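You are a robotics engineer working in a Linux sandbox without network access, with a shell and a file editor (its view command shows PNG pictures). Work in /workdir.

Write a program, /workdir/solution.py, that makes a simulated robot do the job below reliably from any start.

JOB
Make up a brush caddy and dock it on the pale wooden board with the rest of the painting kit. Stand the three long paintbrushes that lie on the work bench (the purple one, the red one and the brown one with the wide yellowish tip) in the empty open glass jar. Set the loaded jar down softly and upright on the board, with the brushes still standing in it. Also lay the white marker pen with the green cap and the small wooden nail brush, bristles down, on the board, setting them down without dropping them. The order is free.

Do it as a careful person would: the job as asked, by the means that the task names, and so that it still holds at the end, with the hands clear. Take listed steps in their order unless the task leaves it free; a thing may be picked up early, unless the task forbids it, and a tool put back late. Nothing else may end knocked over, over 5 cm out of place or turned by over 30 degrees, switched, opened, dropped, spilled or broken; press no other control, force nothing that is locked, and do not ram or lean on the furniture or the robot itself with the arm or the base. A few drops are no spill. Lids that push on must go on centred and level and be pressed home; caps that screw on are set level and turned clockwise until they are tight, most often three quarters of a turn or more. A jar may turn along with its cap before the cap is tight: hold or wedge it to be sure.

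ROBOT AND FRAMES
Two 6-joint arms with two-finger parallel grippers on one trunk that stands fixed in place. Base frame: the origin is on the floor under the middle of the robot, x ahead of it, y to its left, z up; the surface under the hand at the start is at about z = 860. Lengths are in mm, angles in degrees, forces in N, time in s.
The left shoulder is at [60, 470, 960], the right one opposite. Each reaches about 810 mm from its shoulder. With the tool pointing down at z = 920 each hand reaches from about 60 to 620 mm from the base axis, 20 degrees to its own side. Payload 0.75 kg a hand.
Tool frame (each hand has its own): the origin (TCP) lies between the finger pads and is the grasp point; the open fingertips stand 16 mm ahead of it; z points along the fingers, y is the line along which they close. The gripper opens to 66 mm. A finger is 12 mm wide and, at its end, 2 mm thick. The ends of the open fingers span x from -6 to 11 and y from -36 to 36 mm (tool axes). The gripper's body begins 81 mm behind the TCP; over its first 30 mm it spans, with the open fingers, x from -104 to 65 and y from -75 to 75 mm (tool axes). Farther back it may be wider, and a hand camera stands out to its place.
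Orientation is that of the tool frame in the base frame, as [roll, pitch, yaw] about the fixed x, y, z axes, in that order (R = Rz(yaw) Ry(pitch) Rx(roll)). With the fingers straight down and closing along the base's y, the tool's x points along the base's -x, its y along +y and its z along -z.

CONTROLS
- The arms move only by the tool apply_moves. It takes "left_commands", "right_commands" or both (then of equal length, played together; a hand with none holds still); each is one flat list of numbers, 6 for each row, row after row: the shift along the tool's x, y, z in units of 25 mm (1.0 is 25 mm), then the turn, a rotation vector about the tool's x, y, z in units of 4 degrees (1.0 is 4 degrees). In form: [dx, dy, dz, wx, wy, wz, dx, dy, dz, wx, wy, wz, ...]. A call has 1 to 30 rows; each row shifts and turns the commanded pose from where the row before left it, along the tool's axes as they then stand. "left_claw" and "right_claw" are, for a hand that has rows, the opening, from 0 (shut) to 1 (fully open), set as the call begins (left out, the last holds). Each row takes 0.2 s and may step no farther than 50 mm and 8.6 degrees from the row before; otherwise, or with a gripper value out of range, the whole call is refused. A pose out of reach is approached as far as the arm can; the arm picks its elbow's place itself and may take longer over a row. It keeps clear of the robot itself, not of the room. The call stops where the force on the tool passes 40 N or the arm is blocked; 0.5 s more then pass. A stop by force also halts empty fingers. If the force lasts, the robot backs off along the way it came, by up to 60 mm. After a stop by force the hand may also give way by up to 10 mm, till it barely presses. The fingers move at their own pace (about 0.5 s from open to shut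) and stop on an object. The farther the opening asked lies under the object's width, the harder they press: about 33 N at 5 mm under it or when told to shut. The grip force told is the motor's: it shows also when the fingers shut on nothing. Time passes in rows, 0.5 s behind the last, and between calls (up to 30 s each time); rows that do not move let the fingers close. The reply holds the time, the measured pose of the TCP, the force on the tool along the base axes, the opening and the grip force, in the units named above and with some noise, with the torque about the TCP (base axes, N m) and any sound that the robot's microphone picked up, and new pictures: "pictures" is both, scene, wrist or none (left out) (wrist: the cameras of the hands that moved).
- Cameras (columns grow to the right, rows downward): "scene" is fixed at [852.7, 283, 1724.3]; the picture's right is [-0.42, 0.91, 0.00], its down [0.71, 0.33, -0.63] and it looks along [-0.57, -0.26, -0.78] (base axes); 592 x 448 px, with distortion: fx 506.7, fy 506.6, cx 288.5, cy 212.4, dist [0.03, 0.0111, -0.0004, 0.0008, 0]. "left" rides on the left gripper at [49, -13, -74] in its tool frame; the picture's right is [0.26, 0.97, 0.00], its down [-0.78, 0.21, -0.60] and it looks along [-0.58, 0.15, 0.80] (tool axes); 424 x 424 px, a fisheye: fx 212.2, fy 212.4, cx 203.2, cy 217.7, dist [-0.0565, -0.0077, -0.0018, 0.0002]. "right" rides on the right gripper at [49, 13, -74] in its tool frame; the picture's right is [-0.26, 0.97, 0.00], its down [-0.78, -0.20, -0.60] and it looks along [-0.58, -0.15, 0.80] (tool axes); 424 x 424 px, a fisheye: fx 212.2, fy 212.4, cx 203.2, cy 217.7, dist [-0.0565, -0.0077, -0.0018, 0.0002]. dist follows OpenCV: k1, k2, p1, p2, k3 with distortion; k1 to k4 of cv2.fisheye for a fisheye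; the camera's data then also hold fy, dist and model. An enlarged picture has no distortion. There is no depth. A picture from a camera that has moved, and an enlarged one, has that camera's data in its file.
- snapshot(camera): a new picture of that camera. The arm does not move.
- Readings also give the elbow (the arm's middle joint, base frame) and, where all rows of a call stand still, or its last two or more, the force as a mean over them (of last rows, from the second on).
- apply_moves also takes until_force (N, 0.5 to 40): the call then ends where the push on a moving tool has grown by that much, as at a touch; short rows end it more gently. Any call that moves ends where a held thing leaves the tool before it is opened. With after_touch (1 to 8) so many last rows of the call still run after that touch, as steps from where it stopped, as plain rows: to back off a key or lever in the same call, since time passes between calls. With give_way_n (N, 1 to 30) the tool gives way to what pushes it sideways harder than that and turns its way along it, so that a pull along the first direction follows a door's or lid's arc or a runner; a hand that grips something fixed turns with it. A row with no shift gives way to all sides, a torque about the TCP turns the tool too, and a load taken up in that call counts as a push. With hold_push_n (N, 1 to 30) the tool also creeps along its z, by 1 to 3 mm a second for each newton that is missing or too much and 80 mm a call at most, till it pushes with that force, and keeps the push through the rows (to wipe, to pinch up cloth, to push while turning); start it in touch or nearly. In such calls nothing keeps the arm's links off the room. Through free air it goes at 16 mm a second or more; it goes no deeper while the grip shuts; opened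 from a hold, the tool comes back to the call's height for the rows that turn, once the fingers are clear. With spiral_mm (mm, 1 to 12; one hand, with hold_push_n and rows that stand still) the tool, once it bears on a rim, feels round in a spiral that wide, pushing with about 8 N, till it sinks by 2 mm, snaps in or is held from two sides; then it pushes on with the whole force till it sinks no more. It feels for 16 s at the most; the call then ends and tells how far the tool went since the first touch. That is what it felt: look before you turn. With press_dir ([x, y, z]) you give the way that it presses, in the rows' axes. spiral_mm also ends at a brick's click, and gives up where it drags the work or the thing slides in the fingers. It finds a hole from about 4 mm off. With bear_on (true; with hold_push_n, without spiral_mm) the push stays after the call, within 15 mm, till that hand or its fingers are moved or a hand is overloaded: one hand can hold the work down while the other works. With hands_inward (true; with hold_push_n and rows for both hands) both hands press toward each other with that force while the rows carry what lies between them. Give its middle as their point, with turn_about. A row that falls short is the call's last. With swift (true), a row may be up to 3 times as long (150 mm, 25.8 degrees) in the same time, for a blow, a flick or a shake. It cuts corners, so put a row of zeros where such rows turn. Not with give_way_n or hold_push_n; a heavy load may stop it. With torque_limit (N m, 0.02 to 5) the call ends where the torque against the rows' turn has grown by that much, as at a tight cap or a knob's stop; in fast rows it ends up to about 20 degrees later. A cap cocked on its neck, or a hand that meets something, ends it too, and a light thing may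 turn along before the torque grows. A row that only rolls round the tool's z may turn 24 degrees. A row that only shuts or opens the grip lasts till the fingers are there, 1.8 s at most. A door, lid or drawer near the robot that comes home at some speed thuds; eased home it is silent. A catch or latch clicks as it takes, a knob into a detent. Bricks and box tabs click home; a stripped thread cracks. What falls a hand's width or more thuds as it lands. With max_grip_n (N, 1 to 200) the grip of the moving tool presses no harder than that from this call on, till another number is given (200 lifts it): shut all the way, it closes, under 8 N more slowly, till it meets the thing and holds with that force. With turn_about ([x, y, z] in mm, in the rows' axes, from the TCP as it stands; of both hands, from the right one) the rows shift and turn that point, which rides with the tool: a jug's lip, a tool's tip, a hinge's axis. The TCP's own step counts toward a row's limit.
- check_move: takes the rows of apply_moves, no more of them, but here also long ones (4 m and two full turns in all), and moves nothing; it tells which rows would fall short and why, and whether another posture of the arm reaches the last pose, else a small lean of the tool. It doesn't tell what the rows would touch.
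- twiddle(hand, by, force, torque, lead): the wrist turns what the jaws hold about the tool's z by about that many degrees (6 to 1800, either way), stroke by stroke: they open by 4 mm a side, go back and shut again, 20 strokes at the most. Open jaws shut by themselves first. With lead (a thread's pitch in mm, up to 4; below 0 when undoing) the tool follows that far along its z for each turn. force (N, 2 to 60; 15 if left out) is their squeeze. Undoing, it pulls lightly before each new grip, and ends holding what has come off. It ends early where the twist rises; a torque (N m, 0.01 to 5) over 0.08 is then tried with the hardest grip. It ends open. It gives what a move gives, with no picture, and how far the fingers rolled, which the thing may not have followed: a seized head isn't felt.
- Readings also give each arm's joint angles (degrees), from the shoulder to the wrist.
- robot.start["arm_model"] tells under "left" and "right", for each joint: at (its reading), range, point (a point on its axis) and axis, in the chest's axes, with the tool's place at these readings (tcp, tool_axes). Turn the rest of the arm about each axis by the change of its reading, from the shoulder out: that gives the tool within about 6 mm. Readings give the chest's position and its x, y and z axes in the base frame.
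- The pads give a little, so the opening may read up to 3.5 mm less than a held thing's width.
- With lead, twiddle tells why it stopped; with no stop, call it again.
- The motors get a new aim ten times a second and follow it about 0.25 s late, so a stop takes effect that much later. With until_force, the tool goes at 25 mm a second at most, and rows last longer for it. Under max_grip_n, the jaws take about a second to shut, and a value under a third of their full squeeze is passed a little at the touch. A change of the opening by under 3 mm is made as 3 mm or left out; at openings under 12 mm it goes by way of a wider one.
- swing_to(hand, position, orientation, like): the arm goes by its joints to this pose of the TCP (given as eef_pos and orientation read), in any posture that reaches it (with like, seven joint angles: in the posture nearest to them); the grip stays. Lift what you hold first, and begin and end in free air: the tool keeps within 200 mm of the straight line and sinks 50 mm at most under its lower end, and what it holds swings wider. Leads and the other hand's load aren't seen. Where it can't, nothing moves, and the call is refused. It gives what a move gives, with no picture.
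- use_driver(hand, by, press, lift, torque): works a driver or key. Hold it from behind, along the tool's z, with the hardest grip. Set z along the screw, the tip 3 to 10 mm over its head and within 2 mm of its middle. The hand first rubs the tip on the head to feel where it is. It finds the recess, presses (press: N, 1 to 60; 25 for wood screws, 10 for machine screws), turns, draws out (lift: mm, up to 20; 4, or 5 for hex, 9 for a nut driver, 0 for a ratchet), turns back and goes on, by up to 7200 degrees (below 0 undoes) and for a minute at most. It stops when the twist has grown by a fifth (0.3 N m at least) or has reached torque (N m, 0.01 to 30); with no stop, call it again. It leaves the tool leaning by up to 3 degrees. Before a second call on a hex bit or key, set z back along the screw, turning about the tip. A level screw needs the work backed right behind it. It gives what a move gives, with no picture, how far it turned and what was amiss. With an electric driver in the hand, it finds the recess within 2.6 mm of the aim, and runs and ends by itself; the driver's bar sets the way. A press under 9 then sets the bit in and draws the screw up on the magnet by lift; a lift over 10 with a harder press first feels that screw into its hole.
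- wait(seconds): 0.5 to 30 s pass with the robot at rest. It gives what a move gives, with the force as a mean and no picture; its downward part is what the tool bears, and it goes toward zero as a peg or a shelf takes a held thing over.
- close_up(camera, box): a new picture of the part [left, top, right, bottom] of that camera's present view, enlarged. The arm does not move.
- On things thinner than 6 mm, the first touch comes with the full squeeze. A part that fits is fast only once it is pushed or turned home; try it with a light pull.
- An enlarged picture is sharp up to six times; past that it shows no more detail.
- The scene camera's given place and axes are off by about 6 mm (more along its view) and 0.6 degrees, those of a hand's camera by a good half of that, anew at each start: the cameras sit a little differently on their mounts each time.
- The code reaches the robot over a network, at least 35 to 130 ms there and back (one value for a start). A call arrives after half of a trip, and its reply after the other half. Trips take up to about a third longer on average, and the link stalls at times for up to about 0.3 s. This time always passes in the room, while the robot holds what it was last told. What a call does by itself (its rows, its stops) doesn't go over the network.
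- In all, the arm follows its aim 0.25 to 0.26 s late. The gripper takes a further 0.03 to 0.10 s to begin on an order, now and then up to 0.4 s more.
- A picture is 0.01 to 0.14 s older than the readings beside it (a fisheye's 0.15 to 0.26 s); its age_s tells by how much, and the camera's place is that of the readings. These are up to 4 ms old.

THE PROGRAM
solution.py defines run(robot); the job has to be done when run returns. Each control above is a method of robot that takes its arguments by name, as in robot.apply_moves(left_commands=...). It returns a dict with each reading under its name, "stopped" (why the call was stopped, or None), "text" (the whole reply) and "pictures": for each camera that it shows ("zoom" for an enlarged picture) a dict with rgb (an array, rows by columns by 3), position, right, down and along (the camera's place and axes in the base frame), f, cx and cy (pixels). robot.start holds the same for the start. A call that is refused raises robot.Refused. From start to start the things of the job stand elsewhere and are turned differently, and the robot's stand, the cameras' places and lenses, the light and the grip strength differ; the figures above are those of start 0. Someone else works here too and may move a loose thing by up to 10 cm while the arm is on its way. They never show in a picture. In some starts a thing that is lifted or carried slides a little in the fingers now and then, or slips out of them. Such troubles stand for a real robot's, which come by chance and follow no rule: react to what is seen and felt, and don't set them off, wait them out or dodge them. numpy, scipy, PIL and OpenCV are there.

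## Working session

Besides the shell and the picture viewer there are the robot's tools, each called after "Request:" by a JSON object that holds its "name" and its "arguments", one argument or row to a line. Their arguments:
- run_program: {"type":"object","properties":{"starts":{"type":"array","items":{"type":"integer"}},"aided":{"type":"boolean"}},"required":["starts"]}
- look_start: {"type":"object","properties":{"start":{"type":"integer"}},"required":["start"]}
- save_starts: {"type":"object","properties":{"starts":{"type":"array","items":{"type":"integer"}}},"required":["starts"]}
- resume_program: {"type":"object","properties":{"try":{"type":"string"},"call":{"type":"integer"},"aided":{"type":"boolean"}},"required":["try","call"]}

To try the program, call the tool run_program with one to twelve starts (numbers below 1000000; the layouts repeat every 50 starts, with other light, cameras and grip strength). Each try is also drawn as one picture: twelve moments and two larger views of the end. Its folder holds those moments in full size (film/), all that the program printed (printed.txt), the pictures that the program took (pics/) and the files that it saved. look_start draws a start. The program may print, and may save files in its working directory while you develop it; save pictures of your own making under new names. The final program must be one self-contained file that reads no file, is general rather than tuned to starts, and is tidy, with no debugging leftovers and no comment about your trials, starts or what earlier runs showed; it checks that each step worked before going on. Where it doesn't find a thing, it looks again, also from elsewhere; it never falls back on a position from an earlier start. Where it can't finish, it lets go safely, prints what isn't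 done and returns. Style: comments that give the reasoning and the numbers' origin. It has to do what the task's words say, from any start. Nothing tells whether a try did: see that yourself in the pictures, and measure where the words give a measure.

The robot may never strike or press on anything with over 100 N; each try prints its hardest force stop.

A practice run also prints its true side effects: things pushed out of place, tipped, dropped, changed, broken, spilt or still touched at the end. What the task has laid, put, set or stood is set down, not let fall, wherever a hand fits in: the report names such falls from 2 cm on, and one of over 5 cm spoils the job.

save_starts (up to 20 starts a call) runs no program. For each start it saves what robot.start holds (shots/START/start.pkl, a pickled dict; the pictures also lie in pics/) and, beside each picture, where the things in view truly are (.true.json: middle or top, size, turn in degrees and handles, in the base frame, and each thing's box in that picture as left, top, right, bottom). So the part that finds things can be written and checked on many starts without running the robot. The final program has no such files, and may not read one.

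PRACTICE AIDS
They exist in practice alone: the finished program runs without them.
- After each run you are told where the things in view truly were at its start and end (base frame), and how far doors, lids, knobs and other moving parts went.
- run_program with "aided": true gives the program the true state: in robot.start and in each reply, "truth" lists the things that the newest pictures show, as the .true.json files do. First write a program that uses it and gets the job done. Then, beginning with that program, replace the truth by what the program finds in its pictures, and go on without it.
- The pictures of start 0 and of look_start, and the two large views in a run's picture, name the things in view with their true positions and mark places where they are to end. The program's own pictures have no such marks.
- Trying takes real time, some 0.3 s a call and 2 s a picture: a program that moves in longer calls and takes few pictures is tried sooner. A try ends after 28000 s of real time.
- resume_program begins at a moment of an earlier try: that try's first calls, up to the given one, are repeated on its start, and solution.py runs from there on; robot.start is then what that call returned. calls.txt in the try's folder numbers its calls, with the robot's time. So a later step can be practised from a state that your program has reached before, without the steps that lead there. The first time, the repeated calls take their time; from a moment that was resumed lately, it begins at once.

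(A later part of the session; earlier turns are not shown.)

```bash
            options.append((np.linalg.norm(shift) / 20 - room, (room, Sighting(name, spot.p + shift, spot.yaw))))
        return cheapest(options)[1]

    def route(self, arm, p, R):
        """Poses on the lowest way to a pose that keeps the hand and its load clear of everything."""
        name = arm.held and arm.held.name
        solid = Solid(arm.bodies())
        obstacles = self.scene.obstacles(name, "standing" if name == "jar" else None)
        wanted = 16 if name == "jar" else 28        # the lower the jar is carried, the less a slip can harm it
        options = []
        for rise, pull in product((0, 20, 40, 70, 110, 160, 220), (0, 80)):
            level = min(arm.p[2], p[2]) + rise
            stops = [(self.raised(arm.side, at, axes, level, pull), axes) for at, axes in ((arm.p, arm.R), (p, R))]
            stops.append((p, R))
            path = [arm.q]
            for at, axes in stops:
                leg = arm.route(path[-1], at, axes, 15)
                if leg is None:
                    break
                path += leg
            else:
                cost = len(path) / 10 + pull / 40
                for at, axes in (pose_at(arm.side, q) for q in path):
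                    lowest = at[2] + (solid.corners @ axes[2]).min() - BENCH_Z
                    cost += (crowding(min(solid.clearance(obstacles, at, axes), lowest), wanted)
                             + crowding(solid.clearance(self.scene.clutter, at, axes), wanted) / 4)
                options.append((cost, stops))
        if not options:
            raise Trouble("the %s hand has no way to %s" % (arm.side, np.round(p)))
        return cheapest(options)[1]

    @staticmethod
    def raised(side, p, R, level, pull):
        """A point over p at the level, drawn toward the shoulder by `pull` and as far as reach demands."""
        inward = unit(at_height(SHOULDER[side] - p, 0))
        for extra in range(0, 200, 10):
            point = at_height(p, max(p[2], level)) + inward * (pull + extra)
            if reachable(side, point, R) is not None:
                return point
        return at_height(p, max(p[2], level))


E
cat > dev/p6_job.py <<'E'
# ----------------------------------------------------------------------- job

DOWN = tool_axes(180, 0)
SIGN = {"left": 1, "right": -1}
ROUNDS = 16     # six things to move, and ten rounds to spare


class Job:
    def __init__(self, robot):
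        self.arms = {side: Arm(robot, side) for side in SHOULDER}
        self.scene = Scene(robot, self.arms)
        self.planner = Planner(self.scene)
        self.set_down_once = set()

    def travel(self, arm, p, R, step=35, **options):
        """Go to a pose by a clear route; the options apply to the last leg."""
        for at, axes in self.planner.route(arm, p, R)[:-1]:
            if np.linalg.norm(at - p) > 5 and (np.linalg.norm(at - arm.p) > 5 or axes is R):
                arm.go(at, axes, step, within=5 if arm.held else None)
        arm.go(p, R, step, **options)

    def park(self):
        """Both hands high and to the sides, where they hide nothing from the fixed camera."""
        for side, arm in self.arms.items():
            p = np.array([240.0, 450.0 * SIGN[side], 1100.0])
            if np.linalg.norm(arm.p - p) > 25:
                self.travel(arm, p, DOWN, step=45)

    def calibrate(self):
        """Aim the fixed camera by the fingers; as given, it is off by up to 25 mm at the bench."""
        scene, swings = self.scene, []
        for side, arm in self.arms.items():
            p, R = np.array([450.0, 140.0 * SIGN[side], 1030.0]), tool_axes(180 - 20 * SIGN[side], -45)
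            self.park()
            before = scene.close_up(p, 105)
            self.travel(arm, p, R, step=45, gap=FULL_GAP)
            shift, score = fit_fingers(scene.close_up(p, 105), before, arm.p, arm.R, arm.gap, 35)
            if score > 0.5:
                ray = arm.p - before.position
                swings.append(np.cross(unit(ray + shift), unit(ray)))
        if swings:
            scene.aim = Rotation.from_rotvec(np.mean(swings, axis=0)).as_matrix()

    def search(self, name):
        """Look for a thing from above with the hand cameras."""
        for y, side in product((360.0, 120.0), SHOULDER):
            arm = self.arms[side]
            self.travel(arm, np.array([370.0, y * SIGN[side], 1110.0]), tool_axes(180, 15), gap=FULL_GAP, look="wrist")
            best = candidates(self.scene.apart_from(arm.view(), name), name)[0]
            self.park()
            if self.scene.confirm([best]):
                return
            if best.score > THINGS[name]["enough"] + 0.15 and name not in ("board", "jar"):
                self.scene.seen[name] = best        # the hand camera will check it again before the grip
                return

    def lift(self, arm, grasp, height):
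        """Shut the fingers on a thing and raise it."""
        arm.grip(0)
        arm.held = grasp
        del self.scene.seen[grasp.name]
        self.set_down_once.discard(grasp.name)
        if arm.holds():
            arm.go(arm.p + UP * height, step=8, within=4)
        if not arm.holds():
            raise Trouble("the fingers did not get the %s (opening %.0f mm)" % (grasp.name, arm.gap))

    def pick(self, arm, grasp):
        """Pick up a thing that lies flat, homing in on it with the hand camera."""
        name, kind, thing = grasp.name, THINGS[grasp.name], self.scene.seen[grasp.name]
        self.travel(arm, *grasp.at(thing, HOVER), gap=kind["gap"], look="wrist")
        for next_height in (22, None):
            fit = refine(arm.view(), thing, reach=25, swing=8)
            if fit.score < kind["enough"] or abs(wrap(fit.yaw - thing.yaw)) > 90:
                raise Trouble("the %s is not where it was" % name)
            thing = fit
            if next_height:
                arm.go(*grasp.at(thing, next_height), step=15, within=3, look="wrist")
        arm.go(*grasp.at(thing, 12), step=8)
        if name == "nail brush":        # held by its wood alone, so that the fingers will stay above the marker
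            arm.go(*grasp.at(thing), step=5, within=2.5)
        else:                           # the fingertips have to get down to the bench
            arm.touch_down(*grasp.at(thing), step=5)
            if grasp.roll:              # the lower finger of a rolled hand rises as they close
                arm.grip(kind["width"] + 9)
                arm.touch_down(*grasp.at(thing), step=3)
        self.lift(arm, grasp, 30)
        return thing

    def set_down(self, arm, grasp, spot):
        """Lower the held thing till it bears, open just enough to free it, and draw back."""
        name = grasp.name
        p, R = grasp.at(spot)
        arm.go(p + UP * 12, R, step=6, within=2.5)
        arm.touch_down(p, R, step=2)    # 10 mm a second
        if not arm.holds():
            raise Trouble("the %s has left the fingers" % name)
        arm.grip(min(THINGS[name]["width"] + 12, FULL_GAP))
        arm.held = None
        self.scene.seen[name] = spot
        if name == "jar":
            self.scene.standing = {brush: azimuth + spot.yaw for brush, azimuth in self.scene.standing.items()}
            spot.yaw = 0.0
        arm.go(arm.p - R[:, 2] * 60, R, step=10)

    def laid(self):
        return [name for name in LAYOUT if name in self.set_down_once and self.scene.on_board(name)]

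    def bring_to_board(self, arm, grasp, origin, spots):
        """Set the held thing down on the board, which is checked once more from just above it."""
        name, scene = grasp.name, self.scene
        for _ in range(3):
            cost, way = self.planner.setting(grasp, self.planner.roomiest(name, spots)[1])
            if cost == np.inf:
                break
            hold, spot = way
            self.travel(arm, *hold.at(spot, 22), step=12 if name == "jar" else 20, within=4)
            if not scene.changed(scene.snapshot(), scene.seen["board"]):
                self.set_down(arm, hold, spot)
                self.set_down_once.add(name)
                return
            self.travel(arm, *grasp.at(origin, 30), step=12)
            scene.survey()
            if "board" not in scene.seen:
                break
            spots = self.planner.layout(self.laid())
        raise Trouble("the %s cannot be brought to the board" % name)

    def pick_jar(self, arm, grasp):
        """Take the jar by its neck. The fingers clear that by 3 mm a side, so they are aimed in a close-up."""
        scene, jar = self.scene, self.scene.seen["jar"]
        before = scene.jar_close_up(jar)
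        self.travel(arm, *self.planner.before_jar(grasp, jar), gap=FULL_GAP, within=2)
        view = scene.jar_close_up(jar)
        rim = fit_rim(scene.unblocked(view), jar, 8)
        if rim.score < THINGS["jar"]["enough"]:
            raise Trouble("the jar is not where it was")
        shift, score = fit_fingers(view, before, arm.p, arm.R, arm.gap, 18)
        if score < 0.45:
            raise Trouble("the fingers do not show beside the jar")
        jar = Sighting("jar", rim.p - shift)
        p, R = grasp.at(jar)
        arm.go(p + 36 * heading(grasp.azimuth), R, step=10, within=1.5)
        arm.go(p, R, step=6, within=2.5)
        self.lift(arm, grasp, 18)
        return jar

    def tip_error(self, arm, grasp, azimuth, before):
        """Hold the brush on end beside the jar's mouth and see how far its tip is from where it is taken to be.

        None if the jar is no longer there."""
        scene, jar = self.scene, self.scene.seen["jar"]
        lean = WAY_IN[0][2]
        axis = turn(heading(azimuth + 90), lean) @ UP

        def darkness(tip):      # the dark handle shows best against a pale background
            axes = np.column_stack([axis, unit(np.cross(axis, before.position - tip))])
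            return np.mean(before.sample(View.grid(tip + 25 * axis, (55, 14), 2, axes))[0][..., 1] < 0.6)

        tips = [jar.p + UP * (JAR_HEIGHT + 30) + 45 * heading(azimuth + swing) for swing in range(90, 271, 30)]
        tips = [tip for tip in tips if reachable(arm.side, *grasp.upright(tip, azimuth, lean)) is not None]
        for tip in sorted(tips, key=darkness)[:3]:
            p, R = grasp.upright(tip, azimuth, lean)
            self.travel(arm, p, R, step=30, within=4)
            view = scene.jar_close_up(jar)
            if not self.jar_in_place(view):
                return None
            believed = arm.p + arm.R @ R.T @ (tip - p)
            shift, score = fit_tip(view, before, believed, axis, 35)
            if score > 0.6:
                return shift
        raise Trouble("the tip of the %s does not show" % grasp.name)

    def jar_in_place(self, view):
        return fit_rim(self.scene.unblocked(view), self.scene.seen["jar"], 6).score > THINGS["jar"]["enough"] - 0.1

    def stand_in_jar(self, arm, grasp, origin):
        """Stand the held brush in the jar, handle first."""
        name, scene = grasp.name, self.scene
        for _ in range(3):
            cost, azimuth = self.planner.standing(grasp)
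            if cost == np.inf:
                break
            jar = scene.seen["jar"]
            error = self.tip_error(arm, grasp, azimuth, scene.jar_close_up(jar))
            if error is not None:
                # Each brush goes in beside those before it, not onto them.
                foot = jar.p - error + heading(azimuth + 90) * SIGN[arm.side] * 8 * min(len(scene.standing), 1)
                poses = [grasp.upright(foot + UP * height - heading(azimuth) * near, azimuth, lean)
                         for height, near, lean in WAY_IN]
                arm.go(*poses[0], step=15, within=3)
                if self.jar_in_place(scene.jar_close_up(jar)):
                    self.lower_into_jar(arm, poses)
                    scene.standing[name] = azimuth
                    return
            self.travel(arm, *grasp.at(origin, 30), step=30)
            scene.survey()
            if "jar" not in scene.seen:
                break
        raise Trouble("the %s cannot be brought to the jar" % name)

    def lower_into_jar(self, arm, poses):
        try:
            for p, R in poses[1:]:
                arm.go(p, R, step=10)
            arm.touch_down(p - UP * 10, R, step=4)      # the jar's floor is 6 mm thick
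            if not arm.holds():
                raise Trouble("the %s has left the fingers" % arm.held.name)
        except Trouble:
            for pose in poses[::-1]:
                arm.go(*pose, step=10)
            raise
        arm.grip(24)
        arm.held = None
        arm.go(arm.p - R[:, 2] * 70, R, step=15)

    def move(self, grasp, spots):
        """Pick a thing up and bring it to its place; failing that, put it back."""
        arm, origin = self.arms[grasp.side], self.scene.seen[grasp.name]
        try:
            origin = self.pick_jar(arm, grasp) if grasp.name == "jar" else self.pick(arm, grasp)
            if grasp.name in BRUSHES:
                self.stand_in_jar(arm, grasp, origin)
            else:
                self.bring_to_board(arm, grasp, origin, spots)
        finally:
            if arm.holds():
                self.travel(arm, *grasp.at(origin, 22), step=12)
                self.set_down(arm, grasp, origin)
            elif arm.held:
                arm.held = None
                arm.grip(THINGS[grasp.name]["gap"])

    def undone(self):
        done = self.laid() + list(self.scene.standing)
        return [name for name in ("marker", "nail brush", *BRUSHES, "jar") if name not in done]

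    def step(self):
        """Move the thing that is easiest now. The board's things come first and the jar last."""
        scene, undone = self.scene, self.undone()
        for name in ["board", "jar"] + undone:
            if name not in scene.seen:
                self.search(name)
        spots = self.planner.layout(self.laid()) if "board" in scene.seen else {}
        options = []
        for name in undone:
            if name in scene.seen and ("jar" in scene.seen if name in BRUSHES else spots):
                cost, grasp = self.planner.best_grasp(name, spots.get(name))
                options.append((cost + {"marker": 0, "nail brush": 10, "jar": 1000}.get(name, 20), grasp))
        cost, grasp = cheapest(options)
        if cost == np.inf:
            raise Trouble("nothing that is left is both in sight and in reach")
        self.move(grasp, spots)


def run(robot):
    job = Job(robot)
    job.calibrate()
    for round_number in range(ROUNDS + 1):
        try:
            job.park()
            job.scene.survey()
            if not job.undone() or round_number == ROUNDS:
                break
            job.step()
        except (Trouble, robot.Refused) as trouble:
            print("Looking again:", trouble)
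    undone = job.undone()
    print("Not in place: " + ", ".join(undone) if undone else "The caddy and the kit are on the board.")
E
cat > dev/dbg2.py <<'E'

# ======================= DEV LOGGER =======================
import pickle,time,traceback
np.set_printoptions(precision=1,suppress=True,linewidth=220)
TN={'purple brush':'purple flat brush','red brush':'red flat brush','brown brush':'wide bristle brush','marker':'marker pen','nail brush':'nail brush','board':'birch painting panel','jar':'open empty jar'}
LOG=[]; TAG=['']; TRUE={}; JOB=[]
def _truth(r):
    for t in r.get('truth') or []:
        o=TRUE.get(t['name']); TRUE[t['name']]=t
        if o and 'centre' in t and 'centre' in o:
            d=np.array(t['centre'])-o['centre']; held=[TN[a.held.name] for a in JOB[0].arms.values() if a.held] if JOB else []
            if 'open empty jar' in held: held+=[TN[b] for b in BRUSHES]
            if t['name'] not in held and (np.linalg.norm(d)>4 or abs(wrap(t['yaw']-o['yaw']))>8):
                print('   ~%d'%(len(LOG)-1),t['name'],'by',d,'to',t['centre'],'yaw',o['yaw'],t['yaw'],'tilt',t['tilt'])
class Logged:
    def __init__(s,robot): s._r=robot; s.start=robot.start; s.Refused=robot.Refused; LOG.append(('start',robot.start)); _truth(robot.start)
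    def __getattr__(s,n):
        f=getattr(s._r,n)
        def g(**k):
            r=f(**k); r['call']=(n,k); LOG.append((TAG[-1],r)); _truth(r)
            if r.get('stopped') and 'until_force' not in k: print('   STOP %d'%(len(LOG)-1),r['stopped'])
            snd=[l for l in r.get('text','').split('\n') if 'sound' in l.lower() or 'hear' in l.lower()]
            if snd: print('   SOUND %d'%(len(LOG)-1),snd)
            return r
        return g
def _err(f):
    t=TRUE.get(TN[f.name])
    if not t: return ''
    return 'err %s %.0f'%((f.p-t['centre'])[:2],0 if f.name=='jar' else wrap(f.yaw-t['yaw'],180 if f.name in('board','nail brush') else 360))
def _t(n):
    t=TRUE.get(TN[n]); return t and (t['centre'],t['yaw'],t['tilt'],t.get('foot_top_z'))
def _fmt(v):
    if isinstance(v,Grasp): return '<%s %s az%d t%d r%d>'%(v.side,v.name,v.azimuth,v.tilt,v.roll)
    if isinstance(v,Sighting): return '<%s %s y%.0f s%.2f %s>'%(v.name,v.p,v.yaw,v.score,_err(v))
    if isinstance(v,tuple): return ' '.join(map(_fmt,v))
    if isinstance(v,(float,np.floating)): return '%.2f'%v
    if isinstance(v,(Arm,View,Job,Scene,Planner,dict,list)) or getattr(v,'ndim',0)==2: return ''
    return str(v)
def _wrap(owner,name,pre=False,post=True,only=None,extra=None):
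    f=owner[name] if isinstance(owner,dict) else getattr(owner,name)
    def g(*a,**k):
        top=TAG[-1]; show=only is None or top in only
        if pre and show: print('%d'%len(LOG),name,_fmt(a))
        TAG.append(name if pre else top)
        try: r=f(*a,**k)
        finally: TAG.pop()
        if post and show: print('  %d'%(len(LOG)-1),name,'->',_fmt(r),extra(a,r) if extra else '')
        return r
    if isinstance(owner,dict): owner[name]=g
    else: setattr(owner,name,g)
_G=globals()
for _n in('calibrate','search','pick','pick_jar','bring_to_board','stand_in_jar','lower_into_jar','set_down'): _wrap(Job,_n,True,False)
_wrap(Scene,'survey',True,False); _wrap(Scene,'inspect'); _wrap(Scene,'changed',only=['bring_to_board'])
_wrap(_G,'refine',only=['pick']); _wrap(_G,'fit_rim',only=['pick_jar','stand_in_jar']); _wrap(_G,'fit_tip'); _wrap(_G,'fit_fingers')
_wrap(Planner,'roomiest'); _wrap(Planner,'standing',only=['stand_in_jar']); _wrap(Planner,'setting',only=['bring_to_board'])
_wrap(Arm,'touch_down',extra=lambda a,r:'dz %.1f gap %.1f stop %s'%(a[0].p[2]-a[1][2],a[0].gap,bool(a[0].reply['stopped'])))
_wrap(Job,'lift',extra=lambda a,r:'gap %.1f'%a[1].gap)
_i=Job.__init__
def _init(s,r): _i(s,r); JOB.append(s)
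Job.__init__=_init
_run=run
def run(robot):
    t0=time.process_time()
    try: _run(Logged(robot))
    except Exception: traceback.print_exc(file=__import__('sys').stdout)
    finally:
        print('END calls',len(LOG),'pics',sum(len(r.get('pictures') or {}) for _,r in LOG),'cpu %.0f'%(time.process_time()-t0))
        for n in TN: print('   ',n,_t(n))
        for _,r in LOG:
            for p in (r.get('pictures') or {}).values(): p['rgb']=cv2.imencode('.jpg',np.ascontiguousarray(p['rgb'][:,:,::-1]),[cv2.IMWRITE_JPEG_QUALITY,97,cv2.IMWRITE_JPEG_SAMPLING_FACTOR,cv2.IMWRITE_JPEG_SAMPLING_FACTOR_444])[1]
        pickle.dump(LOG,open('log.pkl','wb'))
E
cat > dev/build.sh <<'E'
cd /workdir
cat dev/p[0-6]_*.py > solution.py
[ "$1" = dev ] && cat dev/dbg2.py >> solution.py
python3 -c "import solution"
E
cat > dev/common.py <<'E'
import pickle,json,time,sys,glob
exec(''.join(open(f).read() for f in sorted(glob.glob('/workdir/dev/p[0-6]_*.py'))))
np.set_printoptions(precision=2,suppress=True,linewidth=200)
TN={'purple brush':'purple flat brush','red brush':'red flat brush','brown brush':'wide bristle brush','marker':'marker pen','nail brush':'nail brush','board':'birch painting panel','jar':'open empty jar'}
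def load(s): return pickle.load(open(f'/workdir/shots/{s}/start.pkl','rb'))
def true(s,cam='scene'): return {t['name']:t for t in json.load(open(f'/workdir/shots/{s}/pics/000_{cam}.true.json'))['things']}
def rundir(n): return glob.glob('/workdir/runs/%03d_*'%int(n))[0]
def log(n):
    L=pickle.load(open(rundir(n)+'/log.pkl','rb'))
    for _,r in L:
        for p in (r.get('pictures') or {}).values():
            if p['rgb'].ndim<3: p['rgb']=cv2.imdecode(p['rgb'],1)[:,:,::-1].copy()
    return L
E
sh dev/build.sh dev
cat > /tmp/u1.py <<'E'
# offline planning test with true places
exec(open('/workdir/dev/common.py').read())
class R: pass
def fake(s):
    r=R(); r.start=load(s); j=Job(r); T=true(s)
    for n in THINGS:
        t=T[TN[n]]; j.scene.seen[n]=Sighting(n,at_height(t['centre'],860),0 if n=='jar' else t['yaw'])
    sc=j.scene; v=sc.unblocked(sc.overview)
    sc.clutter=clutter(sc.apart_from(v,None).without([t.body(20) for t in sc.seen.values()]))
    return j
if __name__=='__main__':
  for s in range(int(sys.argv[1]),int(sys.argv[2])):
    j=fake(s); t0=time.time(); sp=j.planner.layout([]); out=[]
    for n in ['marker','nail brush',*BRUSHES,'jar']:
        c,g=j.planner.best_grasp(n,sp.get(n))
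        if g is None: out.append(n[:3]+' NONE'); continue
        if n in BRUSHES: az=j.planner.standing(g)[1]; j.scene.standing[n]=az; x='az%d'%az; del j.scene.seen[n]
        else: h,spot=j.planner.setting(g,sp[n])[1]; x='r%d'%h.roll if n!='jar' else 'a%d+%d'%(g.azimuth-180,spot.yaw); j.scene.seen[n]=spot
        out.append('%s %4.1f %s t%d r%d %s'%(n[:3],c,g.side[0],g.tilt,g.roll,x))
    print(s,*['%-27s'%o for o in out],len(j.scene.clutter),'%.0fs'%(time.time()-t0),flush=True)
E
python3 /tmp/u1.py 0 20 > /tmp/a.txt 2>&1 & python3 /tmp/u1.py 20 40 > /tmp/b.txt 2>&1; wait; cat /tmp/a.txt /tmp/b.txt
```

```text
0 mar  0.0 l t0 r0 r0         nai  0.8 r t0 r0 r0         pur  0.0 l t15 r0 az0       red  0.0 l t15 r0 az0       bro  5.1 r t-5 r0 az30      jar  1.0 l t-45 r0 a10+0    1795 1s
1 mar  3.5 l t0 r0 r0         nai  1.0 r t-10 r0 r0       pur  4.3 l t-5 r0 az-20     red  4.3 l t-5 r0 az-20     bro  0.0 r t15 r0 az0       jar  0.7 r t-45 r0 a-10+0   882 1s
2 mar 11.7 l t10 r15 r0       nai  0.2 r t0 r0 r0         pur  0.9 l t10 r0 az-10     red  0.4 l t15 r0 az-10     bro  8.6 r t-10 r-20 az0    jar  0.1 r t-45 r0 a0+0     116 1s
3 mar  0.3 l t0 r0 r0         nai  1.2 r t-10 r0 r0       pur  0.0 l t15 r0 az0       red  0.0 l t15 r0 az0       bro  1.8 r t5 r0 az20       jar  0.6 l t-45 r0 a10+-20  547 1s
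4 mar 12.4 l t0 r15 r0        nai  0.0 r t0 r0 r0         pur  0.0 l t15 r0 az0       red  0.0 l t15 r0 az0       bro  1.5 r t15 r0 az30      jar  1.0 r t-45 r0 a20+0    225 1s
5 mar  2.0 l t-20 r0 r0       nai  0.1 r t0 r0 r0         pur  2.0 l t15 r0 az-30     red  1.3 l t15 r0 az-30     bro  0.0 r t15 r0 az0       jar  1.0 r t-45 r0 a-10+0   781 1s
6 mar  3.3 l t0 r0 r0         nai  0.4 r t0 r0 r0         pur  0.0 l t15 r0 az0       red  0.0 l t15 r0 az0       bro  2.9 r t5 r0 az30       jar  1.0 l t-45 r0 a20+0    2424 1s
7 mar  1.4 l t0 r0 r0         nai  0.5 r t0 r0 r0         pur  0.8 l t15 r0 az-20     red  0.8 l t15 r0 az-20     bro  2.6 r t-5 r0 az0       jar  0.1 l t-45 r0 a-10+0   205 2s
8 mar  0.0 l t0 r0 r0         nai  3.7 r t-20 r0 r0       pur  0.5 l t10 r0 az0       red  0.0 l t15 r0 az0       bro  6.0 r t-5 r-10 az20    jar  0.6 l t-45 r0 a10+-20  62 1s
9 mar  0.0 l t0 r0 r0         nai  0.0 r t0 r0 r0         pur  0.0 l t15 r0 az0       red  0.0 l t15 r0 az0       bro  2.1 r t15 r0 az30      jar  1.0 l t-45 r0 a10+0    1780 1s
10 mar  2.0 l t-20 r0 r0       nai  0.1 r t0 r0 r0         pur  1.7 l t15 r0 az-30     red  1.7 l t15 r0 az-30     bro  0.0 r t15 r0 az0       jar  1.0 r t-45 r0 a-10+0   1331 1s
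11 mar  3.8 l t30 r0 r0        nai  0.0 r t0 r0 r0         pur  2.3 l t5 r0 az-20      red  2.3 l t5 r0 az-20      bro  2.1 r t0 r0 az0        jar  1.3 r t-45 r0 a0+0     213 1s
12 mar  1.0 l t10 r0 r0        nai  0.2 r t0 r0 r0         pur  2.2 l t-5 r0 az0       red  0.1 l t15 r0 az0       bro  3.2 r t5 r0 az30       jar  1.0 l t-45 r0 a20+0    2285 1s
13 mar  0.1 l t0 r0 r0         nai  7.3 r t-30 r0 r0       pur  7.8 l t-5 r-20 az0     red  0.3 l t15 r0 az0       bro  4.7 r t-5 r0 az20      jar  1.2 l t-45 r0 a10+-20  2092 1s
14 mar  0.6 l t0 r0 r0         nai  0.0 r t0 r0 r0         pur  0.0 l t15 r0 az0       red  0.0 l t15 r0 az0       bro  6.4 r t-5 r0 az30      jar  1.0 l t-45 r0 a10+0    1709 1s
15 mar  1.4 l t-10 r0 r0       nai  0.7 r t0 r0 r0         pur  4.6 l t15 r0 az-30     red  3.2 l t0 r0 az-20      bro  0.4 r t15 r0 az10      jar  2.5 r t-45 r0 a-10+20  2459 1s
16 mar  0.2 l t0 r0 r0         nai  4.2 r t0 r0 r0         pur  0.0 l t15 r0 az0       red  0.0 l t15 r0 az0       bro  0.5 r t15 r0 az10      jar  0.1 l t-45 r0 a0+0     362 1s
17 mar  0.0 l t0 r0 r0         nai  1.2 r t0 r0 r0         pur  0.0 l t15 r0 az0       red  0.0 l t15 r0 az0       bro NONE                    jar  0.0 l t-45 r0 a0+0     1591 1s
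18 mar  3.0 l t0 r0 r-15       nai  0.0 r t0 r0 r0         pur  0.6 l t15 r0 az-10     red  0.6 l t15 r0 az-10     bro  1.5 r t10 r0 az20      jar  1.7 r t-55 r0 a10+0    538 1s
19 mar  0.6 l t0 r0 r0         nai  0.1 r t0 r0 r0         pur  1.2 l t15 r0 az-30     red  1.2 l t15 r0 az-30     bro  0.0 r t15 r0 az0       jar  1.0 l t-45 r0 a-20+0   1212 1s
20 mar  8.2 l t30 r15 r0       nai  4.6 r t30 r0 r0        pur  5.2 l t-5 r0 az-20     red  4.7 l t-5 r0 az-20     bro  0.0 r t15 r0 az0       jar  0.5 r t-45 r0 a-10+0   219 1s
21 mar  1.4 l t0 r0 r0         nai  0.0 r t0 r0 r0         pur  0.7 l t15 r0 az-10     red  0.7 l t15 r0 az-10     bro  0.0 r t15 r0 az0       jar  0.1 r t-45 r0 a0+0     807 1s
22 mar  4.2 l t10 r0 r0        nai  0.2 r t0 r0 r0         pur  0.5 l t15 r0 az-10     red  0.5 l t15 r0 az-10     bro  0.0 r t15 r0 az0       jar  0.1 r t-45 r0 a0+0     1872 1s
23 mar  0.0 l t0 r0 r0         nai  1.2 r t0 r0 r0         pur  0.4 l t15 r0 az-10     red  0.4 l t15 r0 az-10     bro  0.0 r t15 r0 az0       jar  0.1 r t-45 r0 a0+0     478 1s
24 mar  1.3 l t0 r0 r0         nai  0.2 r t0 r0 r0         pur  0.5 l t15 r0 az-10     red  0.4 l t15 r0 az-10     bro  0.0 r t15 r0 az0       jar  0.1 r t-45 r0 a0+0     1821 1s
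25 mar 12.2 l t-10 r-15 r-30   nai  2.4 r t-20 r0 r0       pur  2.2 l t-5 r0 az0       red  0.0 l t15 r0 az0       bro NONE                    jar  3.3 l t-45 r0 a10+0    2012 1s
26 mar  0.1 l t0 r0 r0         nai  0.0 r t0 r0 r0         pur  0.5 l t10 r0 az0       red  0.0 l t15 r0 az0       bro  3.8 r t-5 r0 az10      jar  0.1 l t-45 r0 a0+0     1867 1s
27 mar  5.6 l t-20 r0 r0       nai  0.2 r t0 r0 r0         pur  1.2 l t5 r0 az0        red  0.0 l t15 r0 az0       bro  5.4 r t-5 r0 az20      jar  1.1 l t-45 r0 a10+-40  1743 1s
28 mar  4.3 l t10 r0 r0        nai  0.0 r t0 r0 r0         pur  0.4 l t15 r0 az-10     red  0.4 l t15 r0 az-10     bro  0.4 r t15 r0 az10      jar  0.1 l t-45 r0 a0+0     3 1s
29 mar  5.1 r t20 r-15 r0      nai  0.2 r t0 r0 r0         pur  0.4 l t15 r0 az-10     red  0.4 l t15 r0 az-10     bro  0.8 r t15 r0 az20      jar  1.0 r t-45 r0 a10+0    2574 1s
30 mar  0.0 l t0 r0 r0         nai  0.2 r t0 r0 r0         pur  1.0 l t5 r0 az0        red  0.0 l t15 r0 az0       bro  0.4 r t15 r0 az10      jar  0.1 l t-45 r0 a0+0     1262 1s
31 mar  0.0 l t0 r0 r0         nai  0.0 r t0 r0 r0         pur  0.8 l t15 r0 az-20     red  0.8 l t15 r0 az-20     bro  0.4 r t15 r0 az10      jar  1.0 l t-45 r0 a-10+0   211 1s
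32 mar  0.1 l t0 r0 r0         nai  0.0 r t0 r0 r0         pur  0.0 l t15 r0 az0       red  0.0 l t15 r0 az0       bro  0.4 r t15 r0 az0       jar  0.0 l t-45 r0 a0+0     1288 1s
33 mar  0.0 l t0 r0 r0         nai  0.0 r t0 r0 r0         pur  2.5 l t10 r-10 az0     red  0.0 l t15 r0 az0       bro  2.0 r t10 r0 az30      jar  1.0 l t-45 r0 a10+0    804 1s
34 mar  0.1 l t0 r0 r0         nai  1.9 r t10 r0 r0        pur  0.2 l t15 r0 az0       red  0.0 l t15 r0 az0       bro  2.2 r t5 r0 az30       jar  1.0 l t-45 r0 a20+0    1017 1s
35 mar  2.0 l t20 r0 r0        nai  0.2 r t0 r0 r0         pur  3.1 l t0 r0 az0        red  0.0 l t15 r0 az0       bro  1.3 r t15 r0 az30      jar  1.0 r t-45 r0 a20+0    230 1s
36 mar  0.2 l t0 r0 r0         nai  2.9 r t20 r0 r0        pur  0.0 l t15 r0 az0       red  0.0 l t15 r0 az0       bro 11.5 r t-5 r0 az40      jar  1.0 l t-45 r0 a20+0    1403 1s
37 mar  2.0 l t-20 r0 r0       nai  1.2 r t-10 r0 r0       pur  2.3 l t5 r0 az-20      red  2.3 l t5 r0 az-20      bro  0.0 r t15 r0 az0       jar  0.1 r t-45 r0 a-10+0   326 1s
38 mar  3.0 r t-30 r0 r0       nai  0.1 r t0 r0 r0         pur  4.1 l t15 r10 az0      red  0.0 l t15 r0 az0       bro  0.0 r t15 r0 az0       jar  0.0 r t-45 r0 a0+0     2007 2s
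39 mar  0.0 l t0 r0 r0         nai  0.2 r t0 r0 r0         pur  0.0 l t15 r0 az0       red  0.0 l t15 r0 az0       bro NONE                    jar  0.0 l t-45 r0 a0+0     660 1s
```

Request:
{"name": "run_program", "arguments": {
  "starts": [0,3],
  "aided": true
}}

```text
start 0: the program ran to its end; ended at 2 s after 1 calls; force stops 0; side effects: none; picture: runs/008_start0/film.png
truly, at the start (base frame, mm): purple flat brush middle [450.0, 325.0, 865.0], turned 97.0 degrees; open empty jar middle [501.0, 111.0, 903.0], turned -76.0 degrees; red flat brush middle [321.0, 403.0, 865.0], turned -155.0 degrees; wide bristle brush middle [465.0, -208.0, 865.0], turned 83.0 degrees; birch painting panel middle [322.0, 36.0, 869.0], turned -10.0 degrees; marker pen middle [365.0, 255.0, 869.0], turned -119.0 degrees; nail brush middle [349.0, -208.0, 877.0], turned 12.0 degrees; batch stamp middle [480.0, -670.0, 899.0], turned -90.0 degrees; recipe card middle [330.0, -730.0, 860.0], its own corners [[288.0, -669.0, 860.0], [297.0, -796.0, 860.0], [372.0, -791.0, 860.0], [363.0, -664.0, 860.0]], 100% lying open; pigment spoon middle [600.0, 275.0, 867.0], turned 5.0 degrees; weighing dish middle [400.0, 590.0, 875.0], turned -90.0 degrees; granite grinding slab middle [615.0, 435.0, 870.0], turned -87.0 degrees; navy jar lid middle [634.0, 131.0, 865.0], turned -90.0 degrees
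truly, at the end (base frame, mm): purple flat brush middle [450.0, 325.0, 865.0], turned 97.0 degrees; open empty jar middle [501.0, 111.0, 903.0], turned -76.0 degrees; red flat brush middle [321.0, 403.0, 865.0], turned -155.0 degrees; wide bristle brush middle [465.0, -208.0, 865.0], turned 83.0 degrees; birch painting panel middle [322.0, 36.0, 869.0], turned -10.0 degrees; marker pen middle [365.0, 255.0, 869.0], turned -119.0 degrees; nail brush middle [349.0, -208.0, 877.0], turned 12.0 degrees; weighing dish middle [400.0, 590.0, 875.0], turned -90.0 degrees; pestle middle [357.0, 779.0, 954.0], turned -34.0 degrees; batch stamp middle [480.0, -670.0, 899.0], turned -90.0 degrees; mortar middle [386.0, 760.0, 905.0], turned -60.0 degrees; recipe card middle [330.0, -730.0, 860.0], its own corners [[288.0, -669.0, 860.0], [297.0, -796.0, 860.0], [372.0, -791.0, 860.0], [363.0, -664.0, 860.0]], 100% lying open; granite grinding slab middle [615.0, 435.0, 870.0], turned -87.0 degrees
1 calibrate 
Traceback (most recent call last):
  File "solution.py", line 1303, in run
    try: _run(Logged(robot))
         ~~~~^^^^^^^^^^^^^^^
  File "solution.py", line 1228, in run
    job.calibrate()
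    ~~~~~~~~~~~~~^^
  File "solution.py", line 1284, in g
    try: r=f(*a,**k)
           ~^^^^^^^^
  File "solution.py", line 1004, in calibrate
    self.park()
    ~~~~~~~~~^^
  File "solution.py", line 997, in park
    self.travel(arm, p, DOWN, step=45)
    ~~~~~~~~~~~^^^^^^^^^^^^^^^^^^^^^^^
  File "solution.py", line 990, in travel
    arm.go(p, R, step, **options)
    ~~~~~~^^^^^^^^^^^^^^^^^^^^^^^
  File "solution.py", line 614, in go
    if not self.follow(self.path_to(p, R, step), **options):
           ~~~~~~~~~~~^^^^^^^^^^^^^^^^^^^^^^^^^^^^^^^^^^^^^
  File "solution.py", line 595, in follow
    self.send(rows[first:first + 30], gap, look if first + 30 >= len(rows) else None, **options)
    ~~~~~~~~~^^^^^^^^^^^^^^^^^^^^^^^^^^^^^^^^^^^^^^^^^^^^^^^^^^^^^^^^^^^^^^^^^^^^^^^^^^^^^^^^^^^
  File "solution.py", line 547, in send
    self.read(self.robot.apply_moves(**options))
              ~~~~~~~~~~~~~~~~~~~~~~^^^^^^^^^^^
  File "solution.py", line 1259, in g
    r=f(**k); r['call']=(n,k); LOG.append((TAG[-1],r)); _truth(r)
                                                        ~~~~~~^^^
  File "solution.py", line 1252, in _truth
    if t['name'] not in held and (np.linalg.norm(d)>4 or abs(wrap(t['yaw']-o['yaw']))>8):
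                                                                  ~^^^^^^^
KeyError: 'yaw'
END calls 2 pics 3 cpu 0
    purple brush ([450.0, 325.0, 865.0], 97.0, 1, [859.0, 871.0])
    red brush ([321.0, 403.0, 865.0], -155.0, 0, [860.0, 870.0])
    brown brush ([465.0, -208.0, 865.0], 83.0, 0, [859.0, 871.0])
    marker ([365.0, 255.0, 869.0], -119.0, 0, [860.0, 878.0])
    nail brush ([349.0, -208.0, 877.0], 12.0, 0, [860.0, 894.0])
    board ([322.0, 36.0, 869.0], -10.0, 0, [860.0, 878.0])
    jar ([501.0, 111.0, 903.0], -76.0, 0, [860.0, 946.0])

start 3: the program ran to its end; ended at 5 s after 3 calls; force stops 0; side effects: none; picture: runs/008_start3/film.png
truly, at the start (base frame, mm): purple flat brush middle [428.0, 297.0, 865.0], turned -73.0 degrees; open empty jar middle [506.0, 41.0, 903.0], turned -176.0 degrees; red flat brush middle [344.0, 257.0, 865.0], turned 94.0 degrees; wide bristle brush middle [469.0, -331.0, 865.0], turned 96.0 degrees; birch painting panel middle [315.0, -20.0, 869.0], turned 103.0 degrees; marker pen middle [271.0, 175.0, 869.0], turned -71.0 degrees; nail brush middle [323.0, -244.0, 877.0], turned -139.0 degrees; red-stained jar lid middle [597.0, -37.0, 865.0], turned 90.0 degrees; red pigment jar middle [632.0, -133.0, 917.0], turned -90.0 degrees
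truly, at the end (base frame, mm): purple flat brush middle [428.0, 297.0, 865.0], turned -73.0 degrees; open empty jar middle [506.0, 41.0, 903.0], turned -176.0 degrees; red flat brush middle [344.0, 257.0, 865.0], turned 94.0 degrees; wide bristle brush middle [469.0, -331.0, 865.0], turned 96.0 degrees; birch painting panel middle [315.0, -20.0, 869.0], turned 103.0 degrees; marker pen middle [271.0, 175.0, 869.0], turned -71.0 degrees; nail brush middle [323.0, -244.0, 877.0], turned -139.0 degrees; weighing dish middle [400.0, 540.0, 875.0], turned -90.0 degrees; pestle middle [357.0, 729.0, 954.0], turned -34.0 degrees; mortar middle [386.0, 710.0, 905.0], turned -60.0 degrees; recipe card middle [330.0, -780.0, 860.0], its own corners [[288.0, -719.0, 860.0], [297.0, -846.0, 860.0], [372.0, -841.0, 860.0], [363.0, -714.0, 860.0]], 100% lying open; granite grinding slab middle [615.0, 385.0, 870.0], turned -87.0 degrees
1 calibrate 
Traceback (most recent call last):
  File "solution.py", line 1303, in run
    try: _run(Logged(robot))
         ~~~~^^^^^^^^^^^^^^^
  File "solution.py", line 1228, in run
    job.calibrate()
    ~~~~~~~~~~~~~^^
  File "solution.py", line 1284, in g
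    try: r=f(*a,**k)
           ~^^^^^^^^
  File "solution.py", line 1005, in calibrate
    before = scene.close_up(p, 105)
  File "solution.py", line 678, in close_up
    return self.view(self.robot.close_up(camera="scene", box=box)["pictures"]["zoom"])
                     ~~~~~~~~~~~~~~~~~~~^^^^^^^^^^^^^^^^^^^^^^^^^
  File "solution.py", line 1259, in g
    r=f(**k); r['call']=(n,k); LOG.append((TAG[-1],r)); _truth(r)
                                                        ~~~~~~^^^
  File "solution.py", line 1252, in _truth
    if t['name'] not in held and (np.linalg.norm(d)>4 or abs(wrap(t['yaw']-o['yaw']))>8):
                                                                  ~^^^^^^^
KeyError: 'yaw'
END calls 4 pics 4 cpu 0
    purple brush ([428.0, 297.0, 865.0], -73.0, 1, [859.0, 871.0])
    red brush ([344.0, 257.0, 865.0], 94.0, 0, [860.0, 870.0])
    brown brush ([469.0, -331.0, 865.0], 96.0, 0, [859.0, 871.0])
    marker ([271.0, 175.0, 869.0], -71.0, 0, [860.0, 878.0])
    nail brush ([323.0, -244.0, 877.0], -139.0, 0, [860.0, 894.0])
    board ([315.0, -20.0, 869.0], 103.0, 0, [860.0, 878.0])
    jar ([506.0, 41.0, 903.0], -176.0, 0, [860.0, 946.0])
```

```bash
cd /workdir; sed -i "s/abs(wrap(t\['yaw'\]-o\['yaw'\]))>8/abs(wrap(t.get('yaw',0)-o.get('yaw',0)))>8/; s/'yaw',o\['yaw'\],t\['yaw'\],'tilt',t\['tilt'\]/'yaw',o.get('yaw'),t.get('yaw'),'tilt',t.get('tilt')/" dev/dbg2.py; sh dev/build.sh dev; wc -l dev/p[0-6]_*.py solution.py
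```

```text
     8 dev/p0_head.py
   102 dev/p1_geom.py
   402 dev/p2_vision.py
   140 dev/p3_arm.py
   106 dev/p4_scene.py
   212 dev/p5_plan.py
   269 dev/p6_job.py
  1310 solution.py
  2549 total
```

Request:
{"name": "run_program", "arguments": {
  "starts": [0],
  "aided": true
}}

```text
start 0: the program ran to its end; ended at 218 s after 208 calls; force stops 0; side effects: none; picture: runs/009_start0/film.png
truly, at the start (base frame, mm): purple flat brush middle [450.0, 325.0, 865.0], turned 97.0 degrees; open empty jar middle [501.0, 111.0, 903.0], turned -76.0 degrees; red flat brush middle [321.0, 403.0, 865.0], turned -155.0 degrees; wide bristle brush middle [465.0, -208.0, 865.0], turned 83.0 degrees; birch painting panel middle [322.0, 36.0, 869.0], turned -10.0 degrees; marker pen middle [365.0, 255.0, 869.0], turned -119.0 degrees; nail brush middle [349.0, -208.0, 877.0], turned 12.0 degrees; batch stamp middle [480.0, -670.0, 899.0], turned -90.0 degrees; recipe card middle [330.0, -730.0, 860.0], its own corners [[288.0, -669.0, 860.0], [297.0, -796.0, 860.0], [372.0, -791.0, 860.0], [363.0, -664.0, 860.0]], 100% lying open; pigment spoon middle [600.0, 275.0, 867.0], turned 5.0 degrees; weighing dish middle [400.0, 590.0, 875.0], turned -90.0 degrees; granite grinding slab middle [615.0, 435.0, 870.0], turned -87.0 degrees; navy jar lid middle [634.0, 131.0, 865.0], turned -90.0 degrees
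truly, at the end (base frame, mm): purple flat brush middle [450.0, 325.0, 865.0], turned 97.0 degrees; open empty jar middle [501.0, 111.0, 903.0], turned -76.0 degrees; red flat brush middle [321.0, 403.0, 865.0], turned -155.0 degrees; wide bristle brush middle [465.0, -208.0, 865.0], turned 83.0 degrees; birch painting panel middle [322.0, 36.0, 869.0], turned -10.0 degrees; marker pen middle [322.0, 89.0, 887.0], turned 168.0 degrees; nail brush middle [273.0, 28.0, 895.0], turned 35.0 degrees; weighing dish middle [400.0, 590.0, 875.0], turned -90.0 degrees; pestle middle [357.0, 779.0, 954.0], turned -34.0 degrees; recipe card middle [330.0, -730.0, 860.0], its own corners [[288.0, -669.0, 860.0], [297.0, -796.0, 860.0], [372.0, -791.0, 860.0], [363.0, -664.0, 860.0]], 100% lying open; batch stamp middle [480.0, -670.0, 899.0], turned -90.0 degrees; mortar middle [386.0, 760.0, 905.0], turned -60.0 degrees; porcelain muller middle [535.0, 610.0, 911.0], turned -90.0 degrees; granite grinding slab middle [615.0, 435.0, 870.0], turned -87.0 degrees
0 s0.15 err [-43.5 527.5] 55> 
  174 inspect -> <nail brush [391.5 -11.  860. ] y79 s0.12 err [118.5 -39. ] 44> 
Looking again: the left hand has no way to [ 370.  120. 1110.]
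175 survey 
  176 inspect -> <nail brush [ 671. -147.  860.] y97 s0.37 err [ 398. -175.] 62> 
  177 inspect -> <nail brush [ 668. -159.  860.] y108 s0.35 err [ 395. -187.] 73> 
  178 inspect -> <nail brush [272.4   4.7 878. ] y173 s0.25 err [ -0.6 -23.3] -42> 
179 search  nail brush
  181 inspect -> <nail brush [229.  555.5 860. ] y90 s0.14 err [-44.  527.5] 55> 
  184 inspect -> <nail brush [392.5  -9.5 860. ] y80 s0.12 err [119.5 -37.5] 45> 
Looking again: the left hand has no way to [ 370.  120. 1110.]
185 survey 
  186 inspect -> <nail brush [ 671. -147.  860.] y97 s0.37 err [ 398. -175.] 62> 
  187 inspect -> <nail brush [ 668. -159.  860.] y108 s0.35 err [ 395. -187.] 73> 
  188 inspect -> <nail brush [272.4   4.7 878. ] y173 s0.25 err [ -0.6 -23.3] -42> 
189 search  nail brush
  191 inspect -> <nail brush [230.5 555.  860. ] y92 s0.15 err [-42.5 527. ] 57> 
  194 inspect -> <nail brush [392.5 -10.  860. ] y79 s0.12 err [119.5 -38. ] 44> 
Looking again: the left hand has no way to [ 370.  120. 1110.]
195 survey 
  196 inspect -> <nail brush [ 671. -147.  860.] y97 s0.37 err [ 398. -175.] 62> 
  197 inspect -> <nail brush [ 668. -159.  860.] y108 s0.35 err [ 395. -187.] 73> 
  198 inspect -> <nail brush [272.4   4.7 878. ] y173 s0.25 err [ -0.6 -23.3] -42> 
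199 search  nail brush
  201 inspect -> <nail brush [229.  557.5 860. ] y90 s0.15 err [-44.  529.5] 55> 
  204 inspect -> <nail brush [391. -12. 860.] y79 s0.12 err [118. -40.] 44> 
Looking again: the left hand has no way to [ 370.  120. 1110.]
205 survey 
  206 inspect -> <nail brush [ 671. -147.  860.] y97 s0.37 err [ 398. -175.] 62> 
  207 inspect -> <nail brush [ 668. -159.  860.] y108 s0.35 err [ 395. -187.] 73> 
  208 inspect -> <nail brush [272.4   4.7 878. ] y173 s0.25 err [ -0.6 -23.3] -42> 
Not in place: nail brush, purple brush, red brush, brown brush, jar
END calls 209 pics 143 cpu 32
    purple brush ([450.0, 325.0, 865.0], 97.0, 1, [859.0, 871.0])
    red brush ([321.0, 403.0, 865.0], -155.0, 0, [860.0, 870.0])
    brown brush ([465.0, -208.0, 865.0], 83.0, 0, [859.0, 871.0])
    marker ([322.0, 89.0, 887.0], 168.0, 0, [878.0, 896.0])
    nail brush ([273.0, 28.0, 895.0], 35.0, 0, [878.0, 912.0])
    board ([322.0, 36.0, 869.0], -10.0, 0, [860.0, 878.0])
    jar ([501.0, 111.0, 903.0], -76.0, 0, [860.0, 946.0])
```

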